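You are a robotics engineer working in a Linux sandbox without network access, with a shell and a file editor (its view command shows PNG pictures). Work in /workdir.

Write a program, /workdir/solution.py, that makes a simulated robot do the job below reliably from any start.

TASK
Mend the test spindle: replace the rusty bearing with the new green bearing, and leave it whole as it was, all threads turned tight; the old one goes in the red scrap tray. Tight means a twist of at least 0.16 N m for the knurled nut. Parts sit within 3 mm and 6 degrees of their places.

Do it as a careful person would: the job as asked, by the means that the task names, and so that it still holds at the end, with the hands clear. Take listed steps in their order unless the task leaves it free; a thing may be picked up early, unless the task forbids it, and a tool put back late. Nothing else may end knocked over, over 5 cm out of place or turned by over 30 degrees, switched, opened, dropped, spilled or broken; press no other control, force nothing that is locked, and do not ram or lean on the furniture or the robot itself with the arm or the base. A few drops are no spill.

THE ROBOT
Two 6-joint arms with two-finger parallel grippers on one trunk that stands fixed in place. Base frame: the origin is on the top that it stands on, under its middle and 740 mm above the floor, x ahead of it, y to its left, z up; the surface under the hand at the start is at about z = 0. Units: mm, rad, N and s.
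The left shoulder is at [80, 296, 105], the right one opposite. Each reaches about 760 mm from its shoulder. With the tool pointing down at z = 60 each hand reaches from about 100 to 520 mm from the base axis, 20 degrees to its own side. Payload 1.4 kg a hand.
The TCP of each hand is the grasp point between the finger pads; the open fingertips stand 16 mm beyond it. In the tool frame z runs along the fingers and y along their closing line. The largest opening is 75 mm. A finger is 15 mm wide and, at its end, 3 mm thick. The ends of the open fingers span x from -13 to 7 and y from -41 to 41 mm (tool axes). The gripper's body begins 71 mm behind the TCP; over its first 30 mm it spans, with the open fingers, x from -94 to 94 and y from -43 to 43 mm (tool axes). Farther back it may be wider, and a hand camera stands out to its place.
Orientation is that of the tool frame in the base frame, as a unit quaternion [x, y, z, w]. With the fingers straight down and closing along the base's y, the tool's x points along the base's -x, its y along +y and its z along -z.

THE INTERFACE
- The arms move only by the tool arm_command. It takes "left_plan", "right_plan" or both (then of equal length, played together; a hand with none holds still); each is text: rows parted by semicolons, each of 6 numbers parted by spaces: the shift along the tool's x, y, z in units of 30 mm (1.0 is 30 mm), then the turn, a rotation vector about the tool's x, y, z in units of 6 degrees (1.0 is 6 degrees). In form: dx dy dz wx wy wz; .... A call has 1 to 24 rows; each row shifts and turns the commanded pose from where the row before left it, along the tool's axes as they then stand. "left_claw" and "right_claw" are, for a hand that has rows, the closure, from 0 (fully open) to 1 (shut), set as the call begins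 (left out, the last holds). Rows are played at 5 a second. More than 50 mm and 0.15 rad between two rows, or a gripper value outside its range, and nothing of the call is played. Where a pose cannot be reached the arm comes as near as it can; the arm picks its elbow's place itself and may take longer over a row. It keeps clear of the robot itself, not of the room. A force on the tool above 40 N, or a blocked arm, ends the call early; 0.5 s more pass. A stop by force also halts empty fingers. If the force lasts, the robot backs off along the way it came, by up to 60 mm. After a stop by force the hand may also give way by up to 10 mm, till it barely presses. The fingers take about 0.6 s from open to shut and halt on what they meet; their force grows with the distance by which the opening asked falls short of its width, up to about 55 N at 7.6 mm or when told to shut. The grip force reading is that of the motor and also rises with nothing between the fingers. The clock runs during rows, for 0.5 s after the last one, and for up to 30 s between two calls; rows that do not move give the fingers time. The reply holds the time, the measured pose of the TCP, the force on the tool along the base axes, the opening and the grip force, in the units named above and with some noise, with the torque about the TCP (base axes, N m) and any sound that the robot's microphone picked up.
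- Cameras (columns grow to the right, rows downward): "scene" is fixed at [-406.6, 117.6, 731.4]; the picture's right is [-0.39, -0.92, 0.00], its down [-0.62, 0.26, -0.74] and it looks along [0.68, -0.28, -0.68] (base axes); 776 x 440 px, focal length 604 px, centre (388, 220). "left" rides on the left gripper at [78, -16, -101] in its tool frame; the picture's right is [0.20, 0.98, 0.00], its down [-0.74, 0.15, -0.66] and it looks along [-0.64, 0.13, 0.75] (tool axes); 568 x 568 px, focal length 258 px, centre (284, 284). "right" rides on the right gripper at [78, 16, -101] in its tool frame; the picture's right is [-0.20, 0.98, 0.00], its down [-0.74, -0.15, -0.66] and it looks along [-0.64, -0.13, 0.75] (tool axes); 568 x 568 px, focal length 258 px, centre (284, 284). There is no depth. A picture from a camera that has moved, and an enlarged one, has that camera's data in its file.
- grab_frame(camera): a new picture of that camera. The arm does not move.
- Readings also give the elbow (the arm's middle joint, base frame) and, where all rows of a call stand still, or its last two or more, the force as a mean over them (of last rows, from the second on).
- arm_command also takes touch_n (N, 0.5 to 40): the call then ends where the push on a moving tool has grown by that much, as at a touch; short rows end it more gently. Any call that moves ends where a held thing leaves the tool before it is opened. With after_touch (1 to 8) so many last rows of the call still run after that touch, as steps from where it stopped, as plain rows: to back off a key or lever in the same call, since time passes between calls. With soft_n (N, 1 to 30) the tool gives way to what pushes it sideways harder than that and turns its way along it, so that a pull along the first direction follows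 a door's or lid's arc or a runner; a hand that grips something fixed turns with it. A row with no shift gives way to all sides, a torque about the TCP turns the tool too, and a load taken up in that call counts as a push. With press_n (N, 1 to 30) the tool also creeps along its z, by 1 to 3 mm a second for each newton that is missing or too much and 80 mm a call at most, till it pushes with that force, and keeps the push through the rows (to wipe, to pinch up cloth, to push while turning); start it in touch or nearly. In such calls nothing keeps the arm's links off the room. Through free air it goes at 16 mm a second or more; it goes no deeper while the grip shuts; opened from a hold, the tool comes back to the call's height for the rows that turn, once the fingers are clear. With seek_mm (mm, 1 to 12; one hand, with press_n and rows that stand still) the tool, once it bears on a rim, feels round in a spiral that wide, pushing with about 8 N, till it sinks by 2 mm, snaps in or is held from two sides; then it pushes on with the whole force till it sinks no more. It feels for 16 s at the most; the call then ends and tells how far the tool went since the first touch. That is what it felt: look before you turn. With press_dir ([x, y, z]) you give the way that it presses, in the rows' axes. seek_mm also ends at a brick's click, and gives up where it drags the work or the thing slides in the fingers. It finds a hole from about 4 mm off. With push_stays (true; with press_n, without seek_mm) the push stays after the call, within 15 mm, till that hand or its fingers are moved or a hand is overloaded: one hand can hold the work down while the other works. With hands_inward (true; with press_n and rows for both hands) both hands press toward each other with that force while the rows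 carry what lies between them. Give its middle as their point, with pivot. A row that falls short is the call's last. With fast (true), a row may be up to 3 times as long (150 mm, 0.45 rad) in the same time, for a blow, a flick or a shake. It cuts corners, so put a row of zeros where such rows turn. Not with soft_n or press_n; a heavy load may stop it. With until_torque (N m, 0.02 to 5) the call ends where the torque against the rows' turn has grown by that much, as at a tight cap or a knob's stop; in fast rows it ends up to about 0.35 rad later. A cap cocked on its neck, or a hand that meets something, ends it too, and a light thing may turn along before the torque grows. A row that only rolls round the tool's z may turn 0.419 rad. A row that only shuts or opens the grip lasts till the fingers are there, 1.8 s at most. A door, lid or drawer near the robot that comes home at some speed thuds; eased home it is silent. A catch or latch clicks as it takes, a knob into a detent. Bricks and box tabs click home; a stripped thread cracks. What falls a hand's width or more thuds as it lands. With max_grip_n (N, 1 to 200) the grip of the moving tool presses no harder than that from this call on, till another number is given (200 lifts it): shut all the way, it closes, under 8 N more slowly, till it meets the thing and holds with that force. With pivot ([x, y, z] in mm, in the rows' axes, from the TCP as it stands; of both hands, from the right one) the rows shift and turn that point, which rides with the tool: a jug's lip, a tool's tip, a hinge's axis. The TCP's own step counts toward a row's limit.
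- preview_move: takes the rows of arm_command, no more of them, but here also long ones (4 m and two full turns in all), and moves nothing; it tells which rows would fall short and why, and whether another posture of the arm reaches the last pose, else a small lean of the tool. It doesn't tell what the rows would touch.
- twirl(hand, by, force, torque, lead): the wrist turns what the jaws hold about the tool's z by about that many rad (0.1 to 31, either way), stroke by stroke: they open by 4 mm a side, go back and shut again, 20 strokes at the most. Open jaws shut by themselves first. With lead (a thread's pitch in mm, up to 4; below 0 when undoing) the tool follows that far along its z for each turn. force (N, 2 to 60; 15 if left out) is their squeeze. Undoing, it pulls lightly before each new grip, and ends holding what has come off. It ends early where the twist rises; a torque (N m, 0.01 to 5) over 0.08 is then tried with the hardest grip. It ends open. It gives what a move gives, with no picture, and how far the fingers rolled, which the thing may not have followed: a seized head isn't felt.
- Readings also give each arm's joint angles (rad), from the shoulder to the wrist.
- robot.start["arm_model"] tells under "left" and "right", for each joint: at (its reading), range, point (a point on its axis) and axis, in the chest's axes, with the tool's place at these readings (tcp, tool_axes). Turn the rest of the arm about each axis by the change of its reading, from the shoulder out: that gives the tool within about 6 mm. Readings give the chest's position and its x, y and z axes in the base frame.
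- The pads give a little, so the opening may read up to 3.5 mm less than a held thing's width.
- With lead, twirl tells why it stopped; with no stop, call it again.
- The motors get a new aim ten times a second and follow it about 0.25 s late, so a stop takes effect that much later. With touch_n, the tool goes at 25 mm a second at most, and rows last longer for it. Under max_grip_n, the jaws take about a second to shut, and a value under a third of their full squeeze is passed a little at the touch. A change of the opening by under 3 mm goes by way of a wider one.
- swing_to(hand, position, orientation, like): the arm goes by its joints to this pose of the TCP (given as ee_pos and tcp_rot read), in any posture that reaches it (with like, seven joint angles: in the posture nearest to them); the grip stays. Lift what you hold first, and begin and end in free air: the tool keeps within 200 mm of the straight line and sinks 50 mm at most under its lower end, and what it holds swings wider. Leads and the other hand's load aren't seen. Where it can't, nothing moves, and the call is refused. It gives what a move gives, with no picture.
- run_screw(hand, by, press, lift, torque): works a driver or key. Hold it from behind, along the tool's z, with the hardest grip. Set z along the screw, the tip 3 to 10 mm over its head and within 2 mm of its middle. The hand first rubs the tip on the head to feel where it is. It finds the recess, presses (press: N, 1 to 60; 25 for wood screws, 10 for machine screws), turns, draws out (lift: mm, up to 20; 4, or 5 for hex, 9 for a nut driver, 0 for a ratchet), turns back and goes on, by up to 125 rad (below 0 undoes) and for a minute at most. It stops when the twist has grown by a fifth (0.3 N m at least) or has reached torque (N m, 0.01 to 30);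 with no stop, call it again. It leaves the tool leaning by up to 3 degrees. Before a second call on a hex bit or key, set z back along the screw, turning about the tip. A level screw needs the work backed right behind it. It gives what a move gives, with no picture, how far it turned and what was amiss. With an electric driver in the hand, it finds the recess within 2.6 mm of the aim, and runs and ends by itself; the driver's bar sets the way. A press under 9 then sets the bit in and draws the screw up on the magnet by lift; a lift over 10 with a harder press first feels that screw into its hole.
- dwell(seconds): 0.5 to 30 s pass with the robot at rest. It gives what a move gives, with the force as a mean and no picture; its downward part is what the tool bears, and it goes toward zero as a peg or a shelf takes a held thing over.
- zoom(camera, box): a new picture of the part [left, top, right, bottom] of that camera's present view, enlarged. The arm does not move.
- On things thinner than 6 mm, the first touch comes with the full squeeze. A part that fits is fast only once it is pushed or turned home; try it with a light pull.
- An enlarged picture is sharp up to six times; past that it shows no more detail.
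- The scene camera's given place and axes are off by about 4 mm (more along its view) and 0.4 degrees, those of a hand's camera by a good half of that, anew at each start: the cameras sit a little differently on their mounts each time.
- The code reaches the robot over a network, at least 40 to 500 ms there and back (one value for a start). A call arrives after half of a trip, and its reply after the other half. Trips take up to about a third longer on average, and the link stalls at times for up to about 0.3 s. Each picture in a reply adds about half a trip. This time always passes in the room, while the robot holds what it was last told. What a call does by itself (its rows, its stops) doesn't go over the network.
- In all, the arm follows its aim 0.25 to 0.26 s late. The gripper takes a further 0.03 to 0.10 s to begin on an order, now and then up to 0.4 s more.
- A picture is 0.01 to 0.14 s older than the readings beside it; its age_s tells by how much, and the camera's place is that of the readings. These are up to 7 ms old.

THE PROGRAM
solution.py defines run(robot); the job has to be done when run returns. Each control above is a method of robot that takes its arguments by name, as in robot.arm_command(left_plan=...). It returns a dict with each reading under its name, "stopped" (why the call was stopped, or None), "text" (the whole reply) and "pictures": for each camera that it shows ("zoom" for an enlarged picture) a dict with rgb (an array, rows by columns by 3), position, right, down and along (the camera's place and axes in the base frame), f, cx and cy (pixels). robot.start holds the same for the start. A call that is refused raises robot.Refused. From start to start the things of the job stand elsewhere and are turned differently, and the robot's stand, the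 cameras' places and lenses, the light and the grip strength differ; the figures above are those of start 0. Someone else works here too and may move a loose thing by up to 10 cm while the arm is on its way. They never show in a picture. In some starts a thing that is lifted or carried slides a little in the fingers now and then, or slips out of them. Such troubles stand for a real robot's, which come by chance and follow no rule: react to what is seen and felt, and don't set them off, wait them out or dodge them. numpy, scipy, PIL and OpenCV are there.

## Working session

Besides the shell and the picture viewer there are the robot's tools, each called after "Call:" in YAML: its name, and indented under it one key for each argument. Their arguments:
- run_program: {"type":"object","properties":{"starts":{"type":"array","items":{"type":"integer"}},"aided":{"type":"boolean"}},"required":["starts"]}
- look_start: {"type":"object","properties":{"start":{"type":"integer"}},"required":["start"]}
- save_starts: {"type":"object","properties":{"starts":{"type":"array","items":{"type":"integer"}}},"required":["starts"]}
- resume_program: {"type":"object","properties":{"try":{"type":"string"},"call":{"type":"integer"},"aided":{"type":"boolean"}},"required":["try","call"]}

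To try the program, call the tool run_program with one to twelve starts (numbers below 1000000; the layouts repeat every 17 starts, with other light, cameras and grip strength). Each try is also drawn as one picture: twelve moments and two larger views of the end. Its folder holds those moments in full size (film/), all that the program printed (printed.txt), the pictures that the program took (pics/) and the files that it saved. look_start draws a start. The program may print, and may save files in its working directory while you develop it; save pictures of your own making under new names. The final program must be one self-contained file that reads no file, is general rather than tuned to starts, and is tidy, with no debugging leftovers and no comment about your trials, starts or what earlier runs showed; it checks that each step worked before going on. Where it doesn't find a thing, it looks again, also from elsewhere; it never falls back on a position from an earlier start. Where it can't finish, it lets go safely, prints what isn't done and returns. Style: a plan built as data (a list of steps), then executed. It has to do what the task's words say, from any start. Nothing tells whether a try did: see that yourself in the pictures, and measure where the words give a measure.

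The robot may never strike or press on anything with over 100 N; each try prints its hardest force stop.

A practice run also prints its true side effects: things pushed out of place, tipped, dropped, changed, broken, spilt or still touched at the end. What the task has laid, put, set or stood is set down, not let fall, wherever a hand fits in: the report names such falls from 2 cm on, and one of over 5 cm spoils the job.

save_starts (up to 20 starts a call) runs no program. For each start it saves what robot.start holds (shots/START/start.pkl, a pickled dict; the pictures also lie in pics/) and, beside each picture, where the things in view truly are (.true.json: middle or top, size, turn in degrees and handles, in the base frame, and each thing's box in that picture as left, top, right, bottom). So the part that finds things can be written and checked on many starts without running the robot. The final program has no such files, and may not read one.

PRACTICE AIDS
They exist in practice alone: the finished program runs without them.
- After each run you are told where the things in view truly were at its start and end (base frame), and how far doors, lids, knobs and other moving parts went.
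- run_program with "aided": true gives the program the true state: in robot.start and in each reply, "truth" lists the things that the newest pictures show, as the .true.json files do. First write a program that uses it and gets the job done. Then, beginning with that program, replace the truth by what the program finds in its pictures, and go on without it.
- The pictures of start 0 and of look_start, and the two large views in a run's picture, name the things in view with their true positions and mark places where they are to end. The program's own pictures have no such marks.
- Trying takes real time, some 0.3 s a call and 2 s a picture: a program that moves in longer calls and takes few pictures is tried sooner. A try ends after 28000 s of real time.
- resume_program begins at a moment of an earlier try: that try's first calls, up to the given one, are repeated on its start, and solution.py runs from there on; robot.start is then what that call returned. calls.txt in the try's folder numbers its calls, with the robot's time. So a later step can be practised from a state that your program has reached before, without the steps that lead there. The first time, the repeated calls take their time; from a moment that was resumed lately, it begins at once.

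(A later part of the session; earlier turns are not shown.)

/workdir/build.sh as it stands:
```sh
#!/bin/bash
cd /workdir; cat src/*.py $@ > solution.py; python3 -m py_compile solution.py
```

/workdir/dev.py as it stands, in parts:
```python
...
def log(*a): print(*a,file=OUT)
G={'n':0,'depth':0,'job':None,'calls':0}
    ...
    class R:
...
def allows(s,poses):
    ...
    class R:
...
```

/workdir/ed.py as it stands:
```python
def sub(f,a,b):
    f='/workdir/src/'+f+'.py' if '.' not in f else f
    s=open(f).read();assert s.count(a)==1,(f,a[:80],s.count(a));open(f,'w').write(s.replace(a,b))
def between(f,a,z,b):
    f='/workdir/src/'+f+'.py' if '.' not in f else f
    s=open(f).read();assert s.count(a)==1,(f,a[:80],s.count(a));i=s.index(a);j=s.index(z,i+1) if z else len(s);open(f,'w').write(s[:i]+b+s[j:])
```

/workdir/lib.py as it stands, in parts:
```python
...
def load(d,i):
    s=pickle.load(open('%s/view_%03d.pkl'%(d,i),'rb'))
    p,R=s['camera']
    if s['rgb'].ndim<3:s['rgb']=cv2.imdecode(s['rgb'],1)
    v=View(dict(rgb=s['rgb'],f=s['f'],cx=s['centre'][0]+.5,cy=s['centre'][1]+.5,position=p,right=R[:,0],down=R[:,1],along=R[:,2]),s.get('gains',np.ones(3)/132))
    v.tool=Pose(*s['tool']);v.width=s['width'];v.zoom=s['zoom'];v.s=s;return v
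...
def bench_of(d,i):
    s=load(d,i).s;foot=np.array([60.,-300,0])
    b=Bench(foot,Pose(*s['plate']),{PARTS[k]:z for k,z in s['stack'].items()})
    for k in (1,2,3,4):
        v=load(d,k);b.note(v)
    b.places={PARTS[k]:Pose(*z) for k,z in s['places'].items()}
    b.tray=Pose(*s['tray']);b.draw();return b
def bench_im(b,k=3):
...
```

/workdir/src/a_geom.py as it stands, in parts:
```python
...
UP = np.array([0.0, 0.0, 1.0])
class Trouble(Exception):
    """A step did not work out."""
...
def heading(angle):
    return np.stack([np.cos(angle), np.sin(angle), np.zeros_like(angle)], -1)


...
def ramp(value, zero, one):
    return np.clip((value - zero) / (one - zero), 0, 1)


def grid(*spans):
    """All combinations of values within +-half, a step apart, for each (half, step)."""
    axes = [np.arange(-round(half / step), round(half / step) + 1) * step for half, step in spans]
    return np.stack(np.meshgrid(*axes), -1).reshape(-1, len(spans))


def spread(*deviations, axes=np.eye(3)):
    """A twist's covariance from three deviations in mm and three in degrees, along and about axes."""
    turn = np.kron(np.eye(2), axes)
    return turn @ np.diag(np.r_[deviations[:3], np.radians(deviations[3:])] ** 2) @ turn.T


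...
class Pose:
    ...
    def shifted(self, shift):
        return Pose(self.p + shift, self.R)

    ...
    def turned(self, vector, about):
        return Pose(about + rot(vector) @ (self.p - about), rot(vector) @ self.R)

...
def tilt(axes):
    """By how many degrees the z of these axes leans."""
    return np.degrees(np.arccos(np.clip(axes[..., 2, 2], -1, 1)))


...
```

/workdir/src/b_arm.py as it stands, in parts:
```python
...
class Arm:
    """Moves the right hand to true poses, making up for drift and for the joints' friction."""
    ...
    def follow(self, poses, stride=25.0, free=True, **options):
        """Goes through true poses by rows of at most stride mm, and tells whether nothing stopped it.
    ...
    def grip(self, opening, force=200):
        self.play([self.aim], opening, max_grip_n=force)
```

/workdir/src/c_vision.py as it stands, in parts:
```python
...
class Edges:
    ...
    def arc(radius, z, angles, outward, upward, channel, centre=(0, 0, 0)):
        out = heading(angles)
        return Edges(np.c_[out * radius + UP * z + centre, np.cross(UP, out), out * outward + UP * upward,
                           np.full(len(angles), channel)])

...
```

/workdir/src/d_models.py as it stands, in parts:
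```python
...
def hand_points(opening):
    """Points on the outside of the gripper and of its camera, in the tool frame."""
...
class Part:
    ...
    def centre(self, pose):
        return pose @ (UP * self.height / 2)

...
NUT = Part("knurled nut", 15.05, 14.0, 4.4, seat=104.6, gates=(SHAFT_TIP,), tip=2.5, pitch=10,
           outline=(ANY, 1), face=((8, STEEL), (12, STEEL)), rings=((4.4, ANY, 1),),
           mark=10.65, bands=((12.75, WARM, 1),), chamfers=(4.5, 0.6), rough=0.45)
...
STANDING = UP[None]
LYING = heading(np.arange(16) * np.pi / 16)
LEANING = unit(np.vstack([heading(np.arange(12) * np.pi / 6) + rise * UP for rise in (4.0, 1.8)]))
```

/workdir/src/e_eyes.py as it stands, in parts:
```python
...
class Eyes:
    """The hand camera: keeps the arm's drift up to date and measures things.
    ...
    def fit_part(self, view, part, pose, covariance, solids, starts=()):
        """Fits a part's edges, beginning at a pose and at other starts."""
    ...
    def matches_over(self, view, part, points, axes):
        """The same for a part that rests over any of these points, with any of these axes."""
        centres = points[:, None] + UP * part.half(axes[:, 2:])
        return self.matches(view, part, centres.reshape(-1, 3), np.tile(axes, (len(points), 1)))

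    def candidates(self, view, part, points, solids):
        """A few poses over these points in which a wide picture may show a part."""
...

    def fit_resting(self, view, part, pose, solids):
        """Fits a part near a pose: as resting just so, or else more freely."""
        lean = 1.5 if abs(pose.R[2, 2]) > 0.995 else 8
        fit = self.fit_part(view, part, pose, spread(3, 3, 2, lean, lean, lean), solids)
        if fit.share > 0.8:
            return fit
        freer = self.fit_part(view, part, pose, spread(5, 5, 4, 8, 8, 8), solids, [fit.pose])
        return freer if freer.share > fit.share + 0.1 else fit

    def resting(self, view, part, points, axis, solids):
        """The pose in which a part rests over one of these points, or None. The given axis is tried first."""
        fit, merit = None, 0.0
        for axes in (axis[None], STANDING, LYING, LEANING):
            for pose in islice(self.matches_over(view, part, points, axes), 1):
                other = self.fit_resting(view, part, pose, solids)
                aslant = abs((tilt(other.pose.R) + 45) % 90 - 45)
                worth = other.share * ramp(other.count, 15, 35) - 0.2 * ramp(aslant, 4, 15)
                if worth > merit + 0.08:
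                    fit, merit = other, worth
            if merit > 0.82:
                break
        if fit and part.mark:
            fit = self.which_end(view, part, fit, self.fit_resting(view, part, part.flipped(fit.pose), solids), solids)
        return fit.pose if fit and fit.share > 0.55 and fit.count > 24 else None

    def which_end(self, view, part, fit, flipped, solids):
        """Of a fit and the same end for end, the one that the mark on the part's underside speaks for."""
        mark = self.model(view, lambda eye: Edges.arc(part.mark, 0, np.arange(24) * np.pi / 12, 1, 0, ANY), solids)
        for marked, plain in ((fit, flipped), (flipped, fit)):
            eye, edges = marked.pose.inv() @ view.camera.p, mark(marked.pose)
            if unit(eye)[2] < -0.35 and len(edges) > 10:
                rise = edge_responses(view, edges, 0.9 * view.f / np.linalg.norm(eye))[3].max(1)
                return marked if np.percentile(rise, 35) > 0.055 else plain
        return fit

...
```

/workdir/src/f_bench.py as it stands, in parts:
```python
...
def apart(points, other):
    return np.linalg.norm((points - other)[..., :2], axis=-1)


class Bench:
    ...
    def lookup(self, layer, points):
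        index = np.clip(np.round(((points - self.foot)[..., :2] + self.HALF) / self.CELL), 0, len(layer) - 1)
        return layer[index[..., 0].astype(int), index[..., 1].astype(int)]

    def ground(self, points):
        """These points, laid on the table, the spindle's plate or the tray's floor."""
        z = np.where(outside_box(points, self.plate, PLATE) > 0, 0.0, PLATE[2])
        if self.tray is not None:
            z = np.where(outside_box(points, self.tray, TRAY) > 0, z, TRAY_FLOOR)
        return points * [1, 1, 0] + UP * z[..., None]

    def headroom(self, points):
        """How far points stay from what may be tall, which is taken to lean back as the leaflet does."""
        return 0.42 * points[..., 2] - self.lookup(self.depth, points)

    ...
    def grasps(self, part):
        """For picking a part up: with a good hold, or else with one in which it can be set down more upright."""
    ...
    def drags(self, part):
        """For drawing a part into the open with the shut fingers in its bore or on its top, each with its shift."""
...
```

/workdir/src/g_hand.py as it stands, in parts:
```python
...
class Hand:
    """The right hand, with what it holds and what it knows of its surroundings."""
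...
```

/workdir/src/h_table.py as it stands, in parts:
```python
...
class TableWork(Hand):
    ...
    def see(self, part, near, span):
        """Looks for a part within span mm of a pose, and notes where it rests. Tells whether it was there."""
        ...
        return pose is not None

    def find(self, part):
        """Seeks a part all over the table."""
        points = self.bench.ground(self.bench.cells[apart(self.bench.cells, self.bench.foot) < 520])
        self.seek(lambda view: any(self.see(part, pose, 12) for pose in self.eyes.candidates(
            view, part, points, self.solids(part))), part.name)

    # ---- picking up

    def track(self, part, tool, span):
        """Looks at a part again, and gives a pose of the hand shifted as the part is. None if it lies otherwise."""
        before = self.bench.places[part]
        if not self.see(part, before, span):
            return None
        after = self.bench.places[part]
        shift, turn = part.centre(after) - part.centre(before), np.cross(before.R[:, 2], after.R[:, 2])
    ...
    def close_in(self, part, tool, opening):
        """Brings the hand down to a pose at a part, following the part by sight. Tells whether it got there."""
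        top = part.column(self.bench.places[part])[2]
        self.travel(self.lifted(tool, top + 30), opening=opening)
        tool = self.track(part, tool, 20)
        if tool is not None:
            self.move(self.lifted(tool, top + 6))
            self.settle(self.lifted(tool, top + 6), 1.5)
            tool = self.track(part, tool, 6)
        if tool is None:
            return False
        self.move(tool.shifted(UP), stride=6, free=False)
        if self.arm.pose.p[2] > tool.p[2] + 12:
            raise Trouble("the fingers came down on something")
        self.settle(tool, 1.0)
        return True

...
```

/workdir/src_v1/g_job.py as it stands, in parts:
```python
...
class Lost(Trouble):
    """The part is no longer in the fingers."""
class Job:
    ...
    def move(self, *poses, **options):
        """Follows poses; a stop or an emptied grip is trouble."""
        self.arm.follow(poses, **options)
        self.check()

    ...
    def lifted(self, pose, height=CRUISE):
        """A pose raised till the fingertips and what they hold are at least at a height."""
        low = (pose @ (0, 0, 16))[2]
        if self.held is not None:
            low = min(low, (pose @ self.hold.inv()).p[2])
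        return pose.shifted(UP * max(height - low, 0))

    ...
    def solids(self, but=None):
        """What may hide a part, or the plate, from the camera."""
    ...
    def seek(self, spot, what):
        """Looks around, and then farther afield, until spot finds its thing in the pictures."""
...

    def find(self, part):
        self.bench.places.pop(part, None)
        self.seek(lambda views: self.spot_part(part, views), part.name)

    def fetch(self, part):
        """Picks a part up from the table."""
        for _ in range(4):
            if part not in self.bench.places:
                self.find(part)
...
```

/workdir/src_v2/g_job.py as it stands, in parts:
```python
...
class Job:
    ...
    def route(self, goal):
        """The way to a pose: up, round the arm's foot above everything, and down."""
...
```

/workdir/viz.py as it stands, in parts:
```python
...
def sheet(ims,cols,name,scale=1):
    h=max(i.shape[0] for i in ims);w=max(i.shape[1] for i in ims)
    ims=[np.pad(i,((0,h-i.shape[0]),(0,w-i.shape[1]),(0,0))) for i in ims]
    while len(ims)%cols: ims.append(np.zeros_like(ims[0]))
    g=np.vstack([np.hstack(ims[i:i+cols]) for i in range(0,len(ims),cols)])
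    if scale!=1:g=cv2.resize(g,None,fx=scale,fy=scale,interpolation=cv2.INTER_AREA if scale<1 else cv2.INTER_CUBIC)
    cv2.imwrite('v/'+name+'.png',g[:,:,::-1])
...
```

View /workdir/v/a.png

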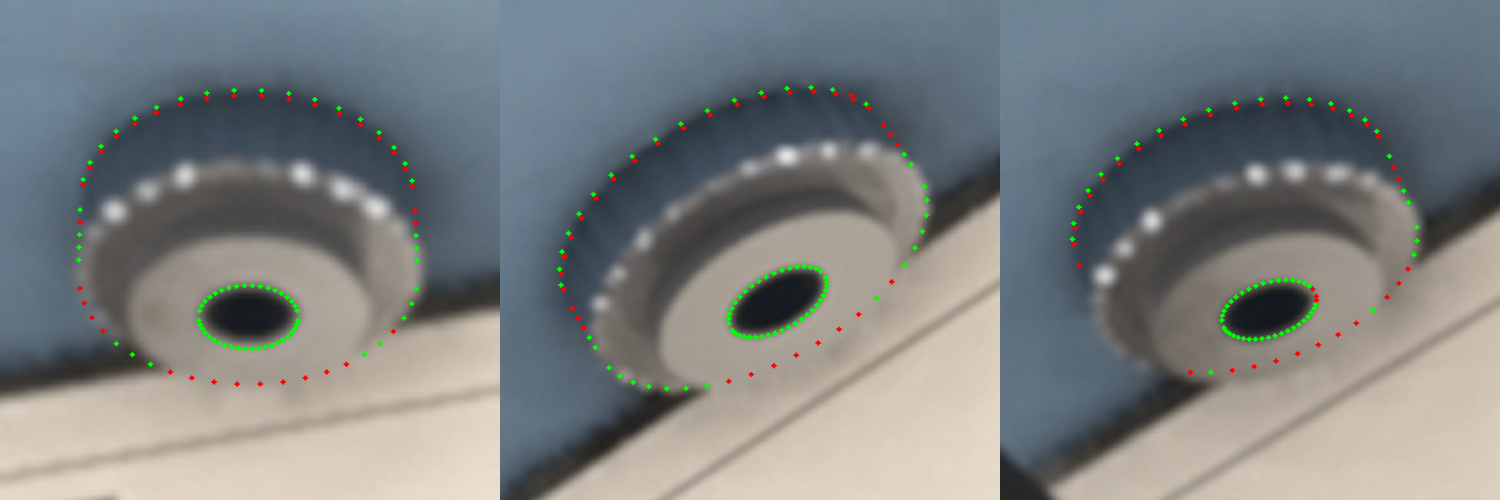

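```bash
cd /workdir && cat > p.py <<'E'
from ed import *
between('e_eyes','    def fit_resting(','    def which_end(','''    def fit_resting(self, view, part, pose, solids):
        """Fits a part near a pose: as resting just so, or else from all around it and more freely."""
        lean = 1.5 if abs(pose.R[2, 2]) > 0.995 else 8
        fit = self.fit_part(view, part, pose, spread(3, 3, 2, lean, lean, lean), solids)
        if fit.share > 0.8:
            return fit
        around = [pose.shifted(shift) for shift in 5 * heading(np.arange(6) * np.pi / 3)]
        fit = self.fit_part(view, part, pose, spread(5, 5, 2, lean, lean, lean), solids, around)
        freer = self.fit_part(view, part, pose, spread(5, 5, 4, 8, 8, 8), solids, [fit.pose])
        return freer if freer.share > fit.share + 0.1 else fit

    def resting(self, view, part, points, axis, solids):
        """The pose in which a part rests over one of these points, or None. The given axis is tried first."""
        fit, merit = None, 0.0
        for axes in (axis[None], STANDING, LYING, LEANING):
            for pose in islice(self.matches_over(view, part, points, axes), 1):
                other = self.fit_resting(view, part, pose, solids)
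                if part.mark:
                    flipped = self.fit_resting(view, part, part.flipped(other.pose if other.share > 0.7 else pose), solids)
                    other = self.which_end(view, part, *sorted((other, flipped), key=lambda each: -each.share), solids)
                aslant = abs((tilt(other.pose.R) + 45) % 90 - 45)
                worth = other.share * ramp(other.count, 15, 35) - 0.2 * ramp(aslant, 4, 15)
                if worth > merit + 0.08:
                    fit, merit = other, worth
            if merit > 0.82:
                break
        return fit.pose if fit and fit.share > 0.55 and fit.count > 24 else None

''')
between('h_table','    def find(self','    # ---- picking up','''    def find(self, part):
        """Seeks a part all over the table."""
        def spot(view):
            poses = self.eyes.candidates(view, part, self.bench.open_ground(), self.solids(part))
            return any(self.see(part, pose, 12) for pose in poses)
        self.seek(spot, part.name)

''')
sub('f_bench','''    def headroom(''','''    def open_ground(self):
        """Where a loose part may lie."""
        return self.ground(self.cells[(self.inland > 0) & (self.depth < 20) & (apart(self.cells, self.foot) < 550)])

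    def headroom(''')
sub('h_table','''            if tool is None:
                raise Trouble(f"there is no room for the hand at the {part.name}")''','''            if tool is None:
                del self.bench.places[part]
                raise Trouble(f"there is no room for the hand at the {part.name}")''')
E
python3 p.py; cat > drop.py <<'E'
# dev only: lets the held part fall in mid-travel
_travel=Hand.travel
RNG=np.random.default_rng(int(time.time()*1000)%2**31)
def travel(s,goal,**o):
    if s.held is not None and G.get('dropped')!=G['step'] and apart(goal.p,s.arm.pose.p)>60 and RNG.random()<G.get('p',0.6):
        G['dropped']=G['step'];way=s.route(goal) or s.arc(s.arm.pose,goal)
        path=Arm.between(s.arm.pose,way,25,0.1);top=[k for k,p in enumerate(path) if s.lifted(p).p[2]-p.p[2]<15]
        k=top[RNG.integers(len(top))] if top else 0
        s.move(*path[:k+1]);log('DROPPING',s.held.name,s.arm.pose.p.round())
        tip=RNG.normal(size=3)*[.35,.35,0]
        rest=[p.turned(tip*(RNG.random()<.7),p.p) for p in path[k:k+1]]
        if s.bench.headroom(rest[0]@hand_points(75)).min()>20 and s.arm.allows(rest):s.move(*rest)
        s.arm.follow([p.shifted(UP*max(0,s.arm.pose.p[2]-p.p[2])) for p in path[k+1:k+4]] or [s.arm.pose],opening=s.arm.width+8);s.arm.grip(0,40)
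        part,s.held=s.held,None;raise Lost(part)
    _travel(s,goal,**o)
Hand.travel=travel
E
cat > t22.py <<'E'
from lib import *
import time
for d,i,c in (('runs/040_start311',34,(364.9,-80,0)),('runs/040_start311',30,(364.9,-85,0)),('runs/040_start311',23,(362.6,-94,0))):
    v=load(d,i);e=Eyes.__new__(Eyes);t=time.time()
    p=e.resting(v,NUT,np.array(c)+grid((12,1.5),(12,1.5),(0,1)),UP,[]);print(p and (NUT.centre(p),tilt(p.R)),time.time()-t)
b=bench_of('runs/040_start311',34);b.places[NUT]=p
print(len(b.grasps(NUT)),len(list(b.drags(NUT))),b.lookup(b.depth,p.p))
im,f=bench_im(b);viz.sheet([im],1,'a')
E
python3 t22.py; ./build.sh dev.py drop.py
```

```text
(array([369.34, -80.16,   6.92]), np.float64(177.37894559424282)) 0.6706695556640625
(array([367.84, -81.2 ,   7.8 ]), np.float64(177.87751747642668)) 0.621272087097168
(array([368.24, -80.08,   7.82]), np.float64(177.50727547728187)) 0.5958473682403564
11 79 -18.027756377319946
```

View /workdir/v/a.png

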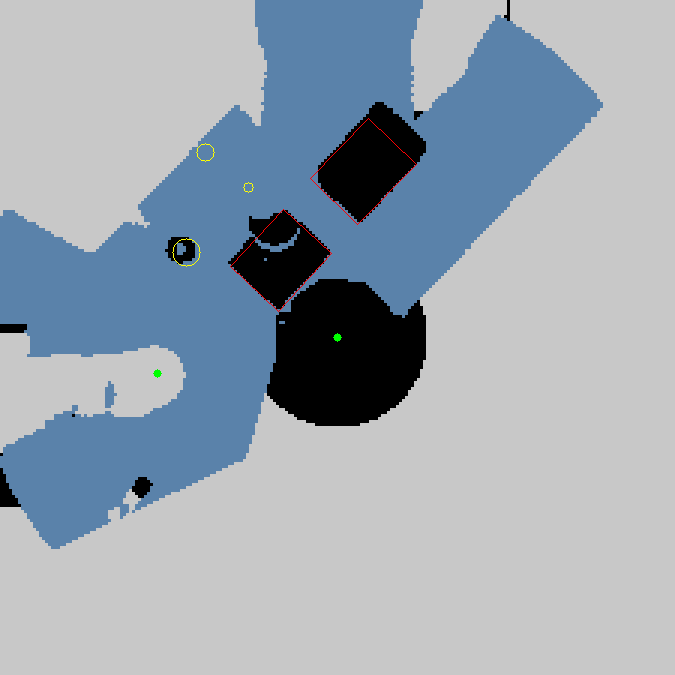

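```bash
cd /workdir; ls; wc -l src/*.py; cat build.sh; cat drop.py; cat dev.py
```

```text
__pycache__
an1.pkl
an1.py
an2.py
an3.py
ba0.py
ba1.py
build.sh
dev.py
dims.py
dims2.py
drop.py
e1.py
e10.py
e11.py
e12.py
e13.py
e14.py
e15.py
e16.py
e17.py
e18.py
e2.py
e3.py
e4.py
e5.py
e6.py
e7.py
e8.py
e9.py
ed.py
ex.py
exp_base.py
good_034.py
kin.py
lib.py
p.py
p1.py
p2.py
p3.py
p4.py
p5.py
p6.py
p7.py
p8.py
p9.py
pics
runs
sh.py
shots
solution.py
src
src_v1
src_v2
src_v3
start0
t1.py
t10.py
t11.py
t12.py
t13.py
t14.py
t15.py
t16.py
t17.py
t18.py
t19.py
t2.py
t20.py
t21.py
t22.py
t3.py
t4.py
t5.py
t6.py
t7.py
t8.py
t9.py
v
vis0.py
viz.py
  106 src/a_geom.py
  236 src/b_arm.py
  278 src/c_vision.py
  213 src/d_models.py
  227 src/e_eyes.py
  192 src/f_bench.py
  155 src/g_hand.py
  180 src/h_table.py
  328 src/i_job.py
 1915 total
#!/bin/bash
cd /workdir; cat src/*.py $@ > solution.py; python3 -m py_compile solution.py
# dev only: lets the held part fall in mid-travel
_travel=Hand.travel
RNG=np.random.default_rng(int(time.time()*1000)%2**31)
def travel(s,goal,**o):
    if s.held is not None and G.get('dropped')!=G['step'] and apart(goal.p,s.arm.pose.p)>60 and RNG.random()<G.get('p',0.6):
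        G['dropped']=G['step'];way=s.route(goal) or s.arc(s.arm.pose,goal)
        path=Arm.between(s.arm.pose,way,25,0.1);top=[k for k,p in enumerate(path) if s.lifted(p).p[2]-p.p[2]<15]
        k=top[RNG.integers(len(top))] if top else 0
        s.move(*path[:k+1]);log('DROPPING',s.held.name,s.arm.pose.p.round())
        tip=RNG.normal(size=3)*[.35,.35,0]
        rest=[p.turned(tip*(RNG.random()<.7),p.p) for p in path[k:k+1]]
        if s.bench.headroom(rest[0]@hand_points(75)).min()>20 and s.arm.allows(rest):s.move(*rest)
        s.arm.follow([p.shifted(UP*max(0,s.arm.pose.p[2]-p.p[2])) for p in path[k+1:k+4]] or [s.arm.pose],opening=s.arm.width+8);s.arm.grip(0,40)
        part,s.held=s.held,None;raise Lost(part)
    _travel(s,goal,**o)
Hand.travel=travel


import pickle, sys, time, traceback
np.set_printoptions(precision=2,suppress=True,linewidth=250)
OUT=open('out.txt','w',buffering=1)
def log(*a): print(*a,file=OUT)
G={'n':0,'depth':0,'job':None,'calls':0}
def short(x):
    if isinstance(x,Part):return x.name.split()[-1 if x.name[-1]!='g' else -2]
    if isinstance(x,Pose):return 'P%s t%.0f'%(x.p.round(1),tilt(x.R) if x.R[2,2]>-.5 or 1 else 0)
    if isinstance(x,View):return 'v%d'%getattr(x,'n',-1)
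    if isinstance(x,(float,np.floating)):return '%.2f'%x
    if isinstance(x,tuple):return '('+','.join(short(y) for y in x)+')'
    if isinstance(x,list):return '[..%d]'%len(x)
    if isinstance(x,np.ndarray):return str(x) if x.size<7 else '[arr]'
    if isinstance(x,Fit):return 'fit %d %.2f'%(x.count,x.share)
    if callable(x):return 'f'
    return str(x)
def extra(reply): return [l[:150] for l in reply['text'].split('\n') if not l.startswith(('left_','right_','chest','clock','right joints allow'))]
def tru(name):
    for t in G['job'].arm.reply.get('truth',[]):
        if t['name'].split()[-2:]==name.split()[-2:] or (name=='drum' and 'drum' in t['name']) or (name=='yellow cap' and 'cap' in t['name']):
            if 'centre' in t:return t
def ind(): return ' '*G['depth']
def trace(cls,name,quiet=False):
    f=cls.__dict__[name];static=isinstance(f,staticmethod);f=getattr(cls,name)
    def g(*a,**k):
        b=a if static else a[1:]
        if not quiet:log(ind()+'>'+name,*[short(x) for x in b]);G['depth']+=1
        t=time.process_time()
        try:r=f(*a,**k)
        except Exception as e:
            log(ind()+'!'+name,repr(e));raise
        finally:
            if not quiet:G['depth']-=1
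        if quiet or r is not None:log(ind()+'<'+name,*([short(x) for x in b[:2]] if quiet else []),'=',short(r),'%.1fs'%(time.process_time()-t) if time.process_time()-t>0.5 else '')
        return r
    setattr(cls,name,staticmethod(g) if static else g)
_init=Job.__init__
def init(s,robot):G['job']=s;_init(s,robot)
Job.__init__=init
_play=Arm.play
def play(s,aims,opening=None,**o):
    _play(s,aims,opening,**o);j=G['job'];h=''
    if j.held is not None:
        c=j.carried();h='part %s'%(c.p-j.eyes.plate.p if apart(c.p,j.eyes.plate.p)<20 else c.p);t=tru(j.held.name)
        if t:h+=' true %s %s'%(np.array(t['centre'])-c@(UP*j.held.height/2),t['tilt'])
    m=s.reading.twist_to(s.chain.forward(s.chain.solve(aims[-1],s.q)[0]-s.bias-s.lean)[0]) if 1 else 0
    log(ind()+'. t%.0f n%d'%(s.reply['clock'],len(aims)),s.pose.p.round(1),'miss',m[:3].round(1),np.degrees(m[3:]).round(1),'F',np.round(s.reply['right_contact_force']),'Mz',s.reply['right_moment'][2],'w',s.width,s.reply['right_grip_force'],h,s.stopped or '',extra(s.reply) or '')
Arm.play=play
_take=Eyes.take
def take(s,points=None):
    rb=s.robot
    class R:
        def __getattr__(_,n):
            def g(**k):
                r=getattr(rb,n)(**k);G['truth']=r.get('truth');return r
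            return g
    s.robot=R()
    try:v=_take(s,points)
    finally:s.robot=rb
    v.truth=G['truth'];v.n=G['n'];G['n']+=1;G['last']=v;dump(v);return v
Eyes.take=take
def dump(v):
    if not hasattr(v,'n'):return
    j=G['job'];e=j.eyes
    d=dict(rgb=v.rgb,f=v.f,centre=v.centre,camera=(v.camera.p,v.camera.R),tool=(v.tool.p,v.tool.R),width=v.width,zoom=v.zoom,tag=G.get('step',''),gains=e.gains,q=v.q,reading=(v.reading.p,v.reading.R),
      plate=e.plate and (e.plate.p,e.plate.R),held=j.held and j.held.name,hold=j.hold and (j.hold.p,j.hold.R),stack={p.name:z for p,z in j.stack.items()},
      places=j.bench and {p.name:(z.p,z.R) for p,z in j.bench.places.items()},tray=j.bench and j.bench.tray and (j.bench.tray.p,j.bench.tray.R),truth=v.truth,located=getattr(v,'loc',False))
    d['rgb']=cv2.imencode('.png',v.rgb)[1]
    pickle.dump(d,open('view_%03d.pkl'%v.n,'wb'))
_learn=Eyes.learn
def learn(s,v,fit):
    p0=v.tool;_learn(s,v,fit);v.loc=True;dump(v);t=p0.twist_to(v.tool)
    log(ind()+'plate v%d'%v.n,short(fit),'corr',t[:3].round(1),np.degrees(t[3:]).round(1))
Eyes.learn=learn
_ih=Eyes.in_hand
def in_hand(s,v,part,hold,solids):
    r=_ih(s,v,part,hold,solids)
    def d(h):t=h.inv();return '%s %.1f'%((t@(UP*(part.tip+6)))-[0,0,10],np.degrees(np.arctan2(-t.R[0,2],-t.R[2,2]))-part.pitch)
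    log(ind()+'in_hand v%d'%v.n,short(part),d(hold),'->',r and d(r));return r
Eyes.in_hand=in_hand
for n in ('fit_part','on_shaft','resting','tray','calibrate','find_spindle'):trace(Eyes,n,True)
for n in ('let_go','close_on','settle','travel','choose'):trace(Hand,n)
for n in ('fetch','seek','spot_tray','see','find','draw_out','close_in','set_down','put_down'):trace(TableWork,n)
for n in ('slide','wiggle','wring','hover','enter','take_off','take_well','regain','give_up'):trace(Job,n)
_co=carry_out
def carry_out(job,step):
    G['step']=step[0].__name__+' '+' '.join(short(x) for x in step[1:]);G['depth']=0;log('=====',G['step'],'t',job.arm.reply['clock'],'bias',(job.arm.bias*1000).round(0))
    try:r=_co(job,step)
    except Exception:log('CRASH',traceback.format_exc());raise
    for p in step[1:]:
        t=tru(p.name);log('  truth',t and (t['centre'],t['tilt'],t['yaw']))
    if not r:log('FAILED',G['step'])
    return r
_rg=Job.regain
def regain(s,t):
    log('TROUBLE',G['step'],'t',s.arm.reply['clock'],t);_rg(s,t)
    if isinstance(t,Lost):
        s.arm.robot.grab_frame(camera='scene');s.arm.take(s.arm.robot.dwell(seconds=0.5));log('FELL',t.part.name,tru(t.part.name),'axis',s.eyes.plate.p)
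Job.regain=regain
import re
def allows(s,poses):
    t=[];pm=s.robot.preview_move
    class R:
        def preview_move(_,**k):r=pm(**k);t.append(r['text']);return r
    rb=s.robot;s.robot=R()
    try:ok=_allows(s,poses)
    finally:s.robot=rb
    g=poses[-1];m=t and re.search(r'fall short: (row [\d, ]+\(.{0,70})',t[0])
    log(ind()+'allows',len(poses),g.p.round(),'yo%.0f'%np.degrees(wrap(bearing_of(-g.R[:,0])-bearing_of(g.p-s.chain.foot))),'p%.0f'%np.degrees(np.arctan2(-g.R[2,0],-g.R[2,2])),ok,m.group(1) if m else '');return ok
_allows=Arm.allows;Arm.allows=allows
```

```bash
cd /workdir; cat src/a_geom.py src/b_arm.py
```

```text
from dataclasses import dataclass
from functools import cached_property, lru_cache
from itertools import islice, product

import cv2
import numpy as np
from scipy import ndimage
from scipy.spatial.transform import Rotation

UP = np.array([0.0, 0.0, 1.0])


class Trouble(Exception):
    """A step did not work out."""


# ---------------------------------------------------------------- geometry

def rot(vector):
    return Rotation.from_rotvec(vector).as_matrix()


def rotvec(matrix):
    return Rotation.from_matrix(matrix).as_rotvec()


def unit(vector):
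    return vector / np.maximum(np.linalg.norm(vector, axis=-1, keepdims=True), 1e-9)


def wrap(angle):
    return (angle + np.pi) % (2 * np.pi) - np.pi


def heading(angle):
    return np.stack([np.cos(angle), np.sin(angle), np.zeros_like(angle)], -1)


def bearing_of(vector):
    return np.arctan2(vector[..., 1], vector[..., 0])


def ramp(value, zero, one):
    return np.clip((value - zero) / (one - zero), 0, 1)


def grid(*spans):
    """All combinations of values within +-half, a step apart, for each (half, step)."""
    axes = [np.arange(-round(half / step), round(half / step) + 1) * step for half, step in spans]
    return np.stack(np.meshgrid(*axes), -1).reshape(-1, len(spans))


def spread(*deviations, axes=np.eye(3)):
    """A twist's covariance from three deviations in mm and three in degrees, along and about axes."""
    turn = np.kron(np.eye(2), axes)
    return turn @ np.diag(np.r_[deviations[:3], np.radians(deviations[3:])] ** 2) @ turn.T


def frames(z, towards):
    """Axes with the given z, whose x points as nearly as it can the given way."""
    y = unit(np.cross(z, towards))
    return np.stack([np.cross(y, z), y, np.broadcast_to(z, y.shape)], -1)


class Pose:
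    """A rigid placement: origin p and axes R (as columns)."""

    def __init__(self, p=(0, 0, 0), R=np.eye(3)):
        self.p, self.R = np.array(p, float), np.array(R, float)

    def __matmul__(self, other):
        if isinstance(other, Pose):
            return Pose(self.R @ other.p + self.p, self.R @ other.R)
        return np.asarray(other, float) @ self.R.T + self.p

    def inv(self):
        return Pose(-self.R.T @ self.p, self.R.T)

    def shifted(self, shift):
        return Pose(self.p + shift, self.R)

    def nudged(self, twist):
        """Shifted by twist[:3] and turned about its origin by twist[3:], in the outer axes."""
        return Pose(self.p + twist[:3], rot(twist[3:]) @ self.R)

    def turned(self, vector, about):
        return Pose(about + rot(vector) @ (self.p - about), rot(vector) @ self.R)

    def twist_to(self, other):
        return np.r_[other.p - self.p, rotvec(other.R @ self.R.T)]


def tilt(axes):
    """By how many degrees the z of these axes leans."""
    return np.degrees(np.arccos(np.clip(axes[..., 2, 2], -1, 1)))


def upright(point, yaw=0.0):
    return Pose(point, rot(UP * yaw))


def hand_axes(yaw, pitch):
    """Fingers down, camera on the side opposite to yaw, fingertips leaning toward yaw by pitch degrees."""
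    return rot(UP * yaw) @ np.diag([-1.0, 1.0, -1.0]) @ rot([0, -np.radians(pitch), 0])


# ---------------------------------------------------------------- the arm

class Chain:
    """The arm's geometry, as the readings have it."""

    JOINTS = [0, 1, 3, 4, 5, 6]

    def __init__(self, start):
        model = start["arm_model"]["right"]
        chest = Pose(start["chest position"], np.array(start["chest axes"]).T)
        self.at = np.array(model["at"])[self.JOINTS]
        self.range = np.array(model["range"])[self.JOINTS]
        self.points = chest @ np.array(model["point"])[self.JOINTS]
        self.axes = unit(np.array(model["axis"])[self.JOINTS] @ chest.R.T)
        self.tool = chest @ Pose(model["tcp"], rot(rotvec(np.array(model["tool_axes"]).T)))
        self.foot = self.points[0] * [1, 1, 0]

    def links(self, q):
        """The motion of each link away from the model's posture."""
        links = [Pose()]
        for point, turn in zip(self.points, rot(self.axes * (q - self.at)[:, None])):
            links.append(links[-1] @ Pose(point - turn @ point, turn))
        return links

    def forward(self, q):
        """The tool's pose and its Jacobian."""
        links = self.links(q)
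        tool = links[-1] @ self.tool
        axes = np.array([link.R @ axis for link, axis in zip(links, self.axes)])
        points = np.array([link @ point for link, point in zip(links, self.points)])
        return tool, np.vstack([np.cross(axes, tool.p - points).T, axes.T])

    def solve(self, pose, q=None):
        """Joint angles for a pose, and how far (rad) they stay from their ends."""
        if q is None:
            q = np.array([bearing_of(pose.p - self.foot), 0.0, 1.9, 1.2, 1.57, 0.0])
        scale = np.repeat([1.0, 200.0], 3)
        for _ in range(30):
            tool, jacobian = self.forward(q)
            miss, jacobian = tool.twist_to(pose) * scale, jacobian * scale[:, None]
            if np.abs(miss).max() < 0.01:
                return q, min((q - self.range[:, 0]).min(), (self.range[:, 1] - q).min())
            step = np.linalg.solve(jacobian.T @ jacobian + 9 * np.eye(6), jacobian.T @ miss)
            q = q + step / max(1.0, np.abs(step).max() / 0.4)
        return q, -1.0


class Drift:
    """Where the tool truly is, against its reading: a Gaussian process over the posture.

    Its prior is that of small errors at every joint plus a smooth local rest; pictures of the
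    spindle's plate are its observations.
    """

    LOCAL = np.repeat([0.8, 0.003], 3) ** 2

    def __init__(self, chain):
        self.chain = chain
        self.seen = []

    def basis(self, q):
        links = self.chain.links(q)
        tool = links[-1] @ self.chain.tool
        columns = []
        for k, (link, point, axis) in enumerate(zip(links, self.chain.points, self.chain.axes)):
            lever = tool.p - link @ point
            turns = np.vstack([0.008 * link.R.T, 0.035 * link.R @ axis])
            if k in (1, 2, 3):
                turns = np.vstack([turns, np.cross(UP, lever) * 5e-5])
            columns += [np.c_[np.cross(turns, lever), turns], np.c_[2.0 * link.R.T, np.zeros((3, 3))]]
        columns += [np.c_[3.0 * tool.R.T, np.zeros((3, 3))], np.c_[np.zeros((3, 3)), 0.02 * tool.R.T],
                    np.c_[6.0 * np.eye(3)[:2], np.zeros((2, 3))]]
        return np.vstack(columns).T

    def kernel(self, q, basis):
        near = np.exp(-0.5 * (((self.postures - q) / 0.3) ** 2).sum(1))
        return basis @ self.bases.T + np.kron(near, np.diag(self.LOCAL))

    def learn(self, q, reading, true, noise):
        self.seen.append((q, self.basis(q), reading.twist_to(true), noise))
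        if len(self.seen) > 60:
            postures = np.array([s[0] for s in self.seen])
            gaps = np.linalg.norm(postures[:, None] - postures, axis=2) + 9 * np.tri(len(postures))
            del self.seen[gaps.min(1).argmin()]
        self.postures = np.array([s[0] for s in self.seen])
        self.bases = np.vstack([s[1] for s in self.seen])
        gram = np.vstack([self.kernel(s[0], s[1]) for s in self.seen])
        for k, s in enumerate(self.seen):
            gram[6 * k:6 * k + 6, 6 * k:6 * k + 6] += s[3]
        self.inverse = np.linalg.inv(gram)
        self.weights = self.inverse @ np.concatenate([s[2] for s in self.seen])

    def twist(self, q):
        return self.kernel(q, self.basis(q)) @ self.weights if self.seen else np.zeros(6)

    def doubt(self, q):
        basis = self.basis(q)
        prior = basis @ basis.T + np.diag(self.LOCAL)
        if not self.seen:
            return prior
        cross = self.kernel(q, basis)
        return prior - cross @ self.inverse @ cross.T


class Arm:
    """Moves the right hand to true poses, making up for drift and for the joints' friction."""

    FRICTION = np.array([2.0, 3.5, 6.5, 3.5, 4.0, 3.0]) * 1e-3
    OPENING = 75.0
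    TOO_FAR = "out of reach"

    def __init__(self, robot):
        self.robot = robot
        self.chain = Chain(robot.start)
        self.drift = Drift(self.chain)
        self.sounds = ""
        self.take(robot.start)
        self.aim, self.aim_known = self.reading, True
        self.bias, self.lean = np.zeros(6), np.zeros(6)

    def take(self, reply):
        self.reply = reply
        q = np.array(reply["right_joint angles"])[Chain.JOINTS]
        self.reading = Pose(reply["right_ee_pos"], self.chain.forward(q)[0].R)
        self.q = self.chain.solve(self.reading, q)[0]
        self.width = reply["right_width"]
        self.twist = reply["right_moment"][2]
        self.sounds += "".join(line for line in reply["text"].splitlines() if line.startswith("heard"))
        self.stopped = reply["stopped"]

    @property
    def pose(self):
        return self.reading.nudged(self.drift.twist(self.q))

    def joints(self, pose, q=None):
        """The joint readings that put the tool truly at a pose, and their margin."""
        if q is None:
            q = self.chain.solve(pose)[0]
        for _ in range(2):
            q, margin = self.chain.solve(pose.nudged(-self.drift.twist(q)), q)
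        return q, margin

    def reach(self, pose, q=None):
        """A pose, leant outward about the fingertips as far as the wrist needs, and its joint readings."""
        axis = np.cross(unit((pose.p - self.chain.foot) * [1, 1, 0]), UP)
        for count in range(10):
            found, margin = self.joints(pose, q)
            if margin > 0.04:
                return pose, found
            pose = pose.turned(axis * min(1.4 * (0.045 - margin) + 0.01 * count, 0.12), pose @ (0, 0, 12))
        raise Trouble("a pose is out of the arm's reach")

    @staticmethod
    def rows(start, aims):
        steps = [a.inv() @ b for a, b in zip([start] + aims, aims)]
        return "; ".join(" ".join("%.5f" % v for v in np.r_[s.p / 30, np.degrees(rotvec(s.R)) / 6]) for s in steps)

    @staticmethod
    def between(start, poses, stride, swing):
        """A way through poses, in steps of at most stride mm and swing rad."""
        path = []
        for a, b in zip([start] + list(poses), poses):
            twist = a.twist_to(b)
            count = int(1 + max(np.linalg.norm(twist[:3]) / stride, np.linalg.norm(twist[3:]) / swing))
            path += [a.nudged(twist * (k + 1) / count) for k in range(count)]
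        return path

    def allows(self, poses):
        """Whether the arm, keeping clear of the robot itself, can go through these true poses."""
        paths = (self.between(self.pose, poses, stride, stride / 150) for stride in 20 * 1.3 ** np.arange(12))
        q, aims = self.q, []
        try:
            for pose in next((path for path in paths if len(path) <= 24), poses[-24:]):
                q = self.reach(pose, q)[1]
                aims.append(self.chain.forward(q + self.bias)[0])
        except Trouble:
            return False
        return "fall short" not in self.robot.preview_move(right_plan=self.rows(self.aim, aims))["text"]

    def play(self, aims, opening=None, **options):
        """Sends aims, given as the readings have them, as the rows of one call."""
        if opening is not None:
            options["right_claw"] = float(np.clip(1 - opening / self.OPENING, 0, 1))
        self.take(self.robot.arm_command(right_plan=self.rows(self.aim, aims), **options))
        self.aim = aims[-1]
        if not self.stopped and self.TOO_FAR in self.reply["text"]:
            self.stopped, self.aim_known = self.TOO_FAR, False
        if self.stopped:
            self.aim = self.reading

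    def follow(self, poses, stride=25.0, free=True, **options):
        """Goes through true poses by rows of at most stride mm, and tells whether nothing stopped it.

        In free air, what the arm then falls short by is learnt for the moves that follow.
        """
        q, aims, swing = self.q, [self.aim], 0.4 if options.get("fast") else 0.1
        for pose in self.between(self.pose, poses, stride, swing):
            last, q = q, self.reach(pose, q)[1]
            self.lean += (np.sign(q - last) * self.FRICTION - self.lean) * (1 - np.exp(-np.abs(q - last) / 0.012))
            aims += self.between(aims[-1], [self.chain.forward(q + self.bias + self.lean)[0]], 45, swing + 0.04)
        for first in range(0 if "opening" in options else 1, len(aims), 24):
            self.play(aims[first:first + 24], **options)
            if self.stopped == self.TOO_FAR:
                self.back_off(aims)
            if self.stopped:
                return False
        if free and self.aim_known:
            self.bias = np.clip(self.bias + np.clip(0.8 * (q - self.q), -0.02, 0.02), -0.09, 0.09)
        elif free:
            self.aim, self.aim_known = self.chain.forward(self.q + self.bias + self.lean)[0], True
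        return True

    def back_off(self, aims):
        """Goes two rows back along aims of which the arm could reach only some."""
        near = np.argmin([np.linalg.norm(self.reading.twist_to(aim) * np.repeat([1, 200], 3)) for aim in aims])
        self.play(self.between(self.aim, aims[near::-1][:3][-2:], 45, 0.14))
        self.stopped = self.TOO_FAR

    def settle(self, pose, within=0.6):
        """Corrects until the tool is within so many mm of a true pose, or something stops or blocks it."""
        pose = self.reach(pose, self.q)[0]
        bias, lead = self.bias, self.aim.p - self.reading.p
        for count in range(5):
            miss = self.pose.twist_to(pose)
            if np.linalg.norm(miss[:3] * [1, 1, 0.6]) < within and np.linalg.norm(miss[3:]) < 0.02 * within:
                return
            if count and np.linalg.norm(miss[:3]) > 2.5 and np.linalg.norm(self.aim.p - self.reading.p - lead) > 10:
                self.bias, self.stopped = bias, "something is in the way"
                return
            if not self.follow([pose]):
                return

    def grip(self, opening, force=200):
        self.play([self.aim], opening, max_grip_n=force)
```

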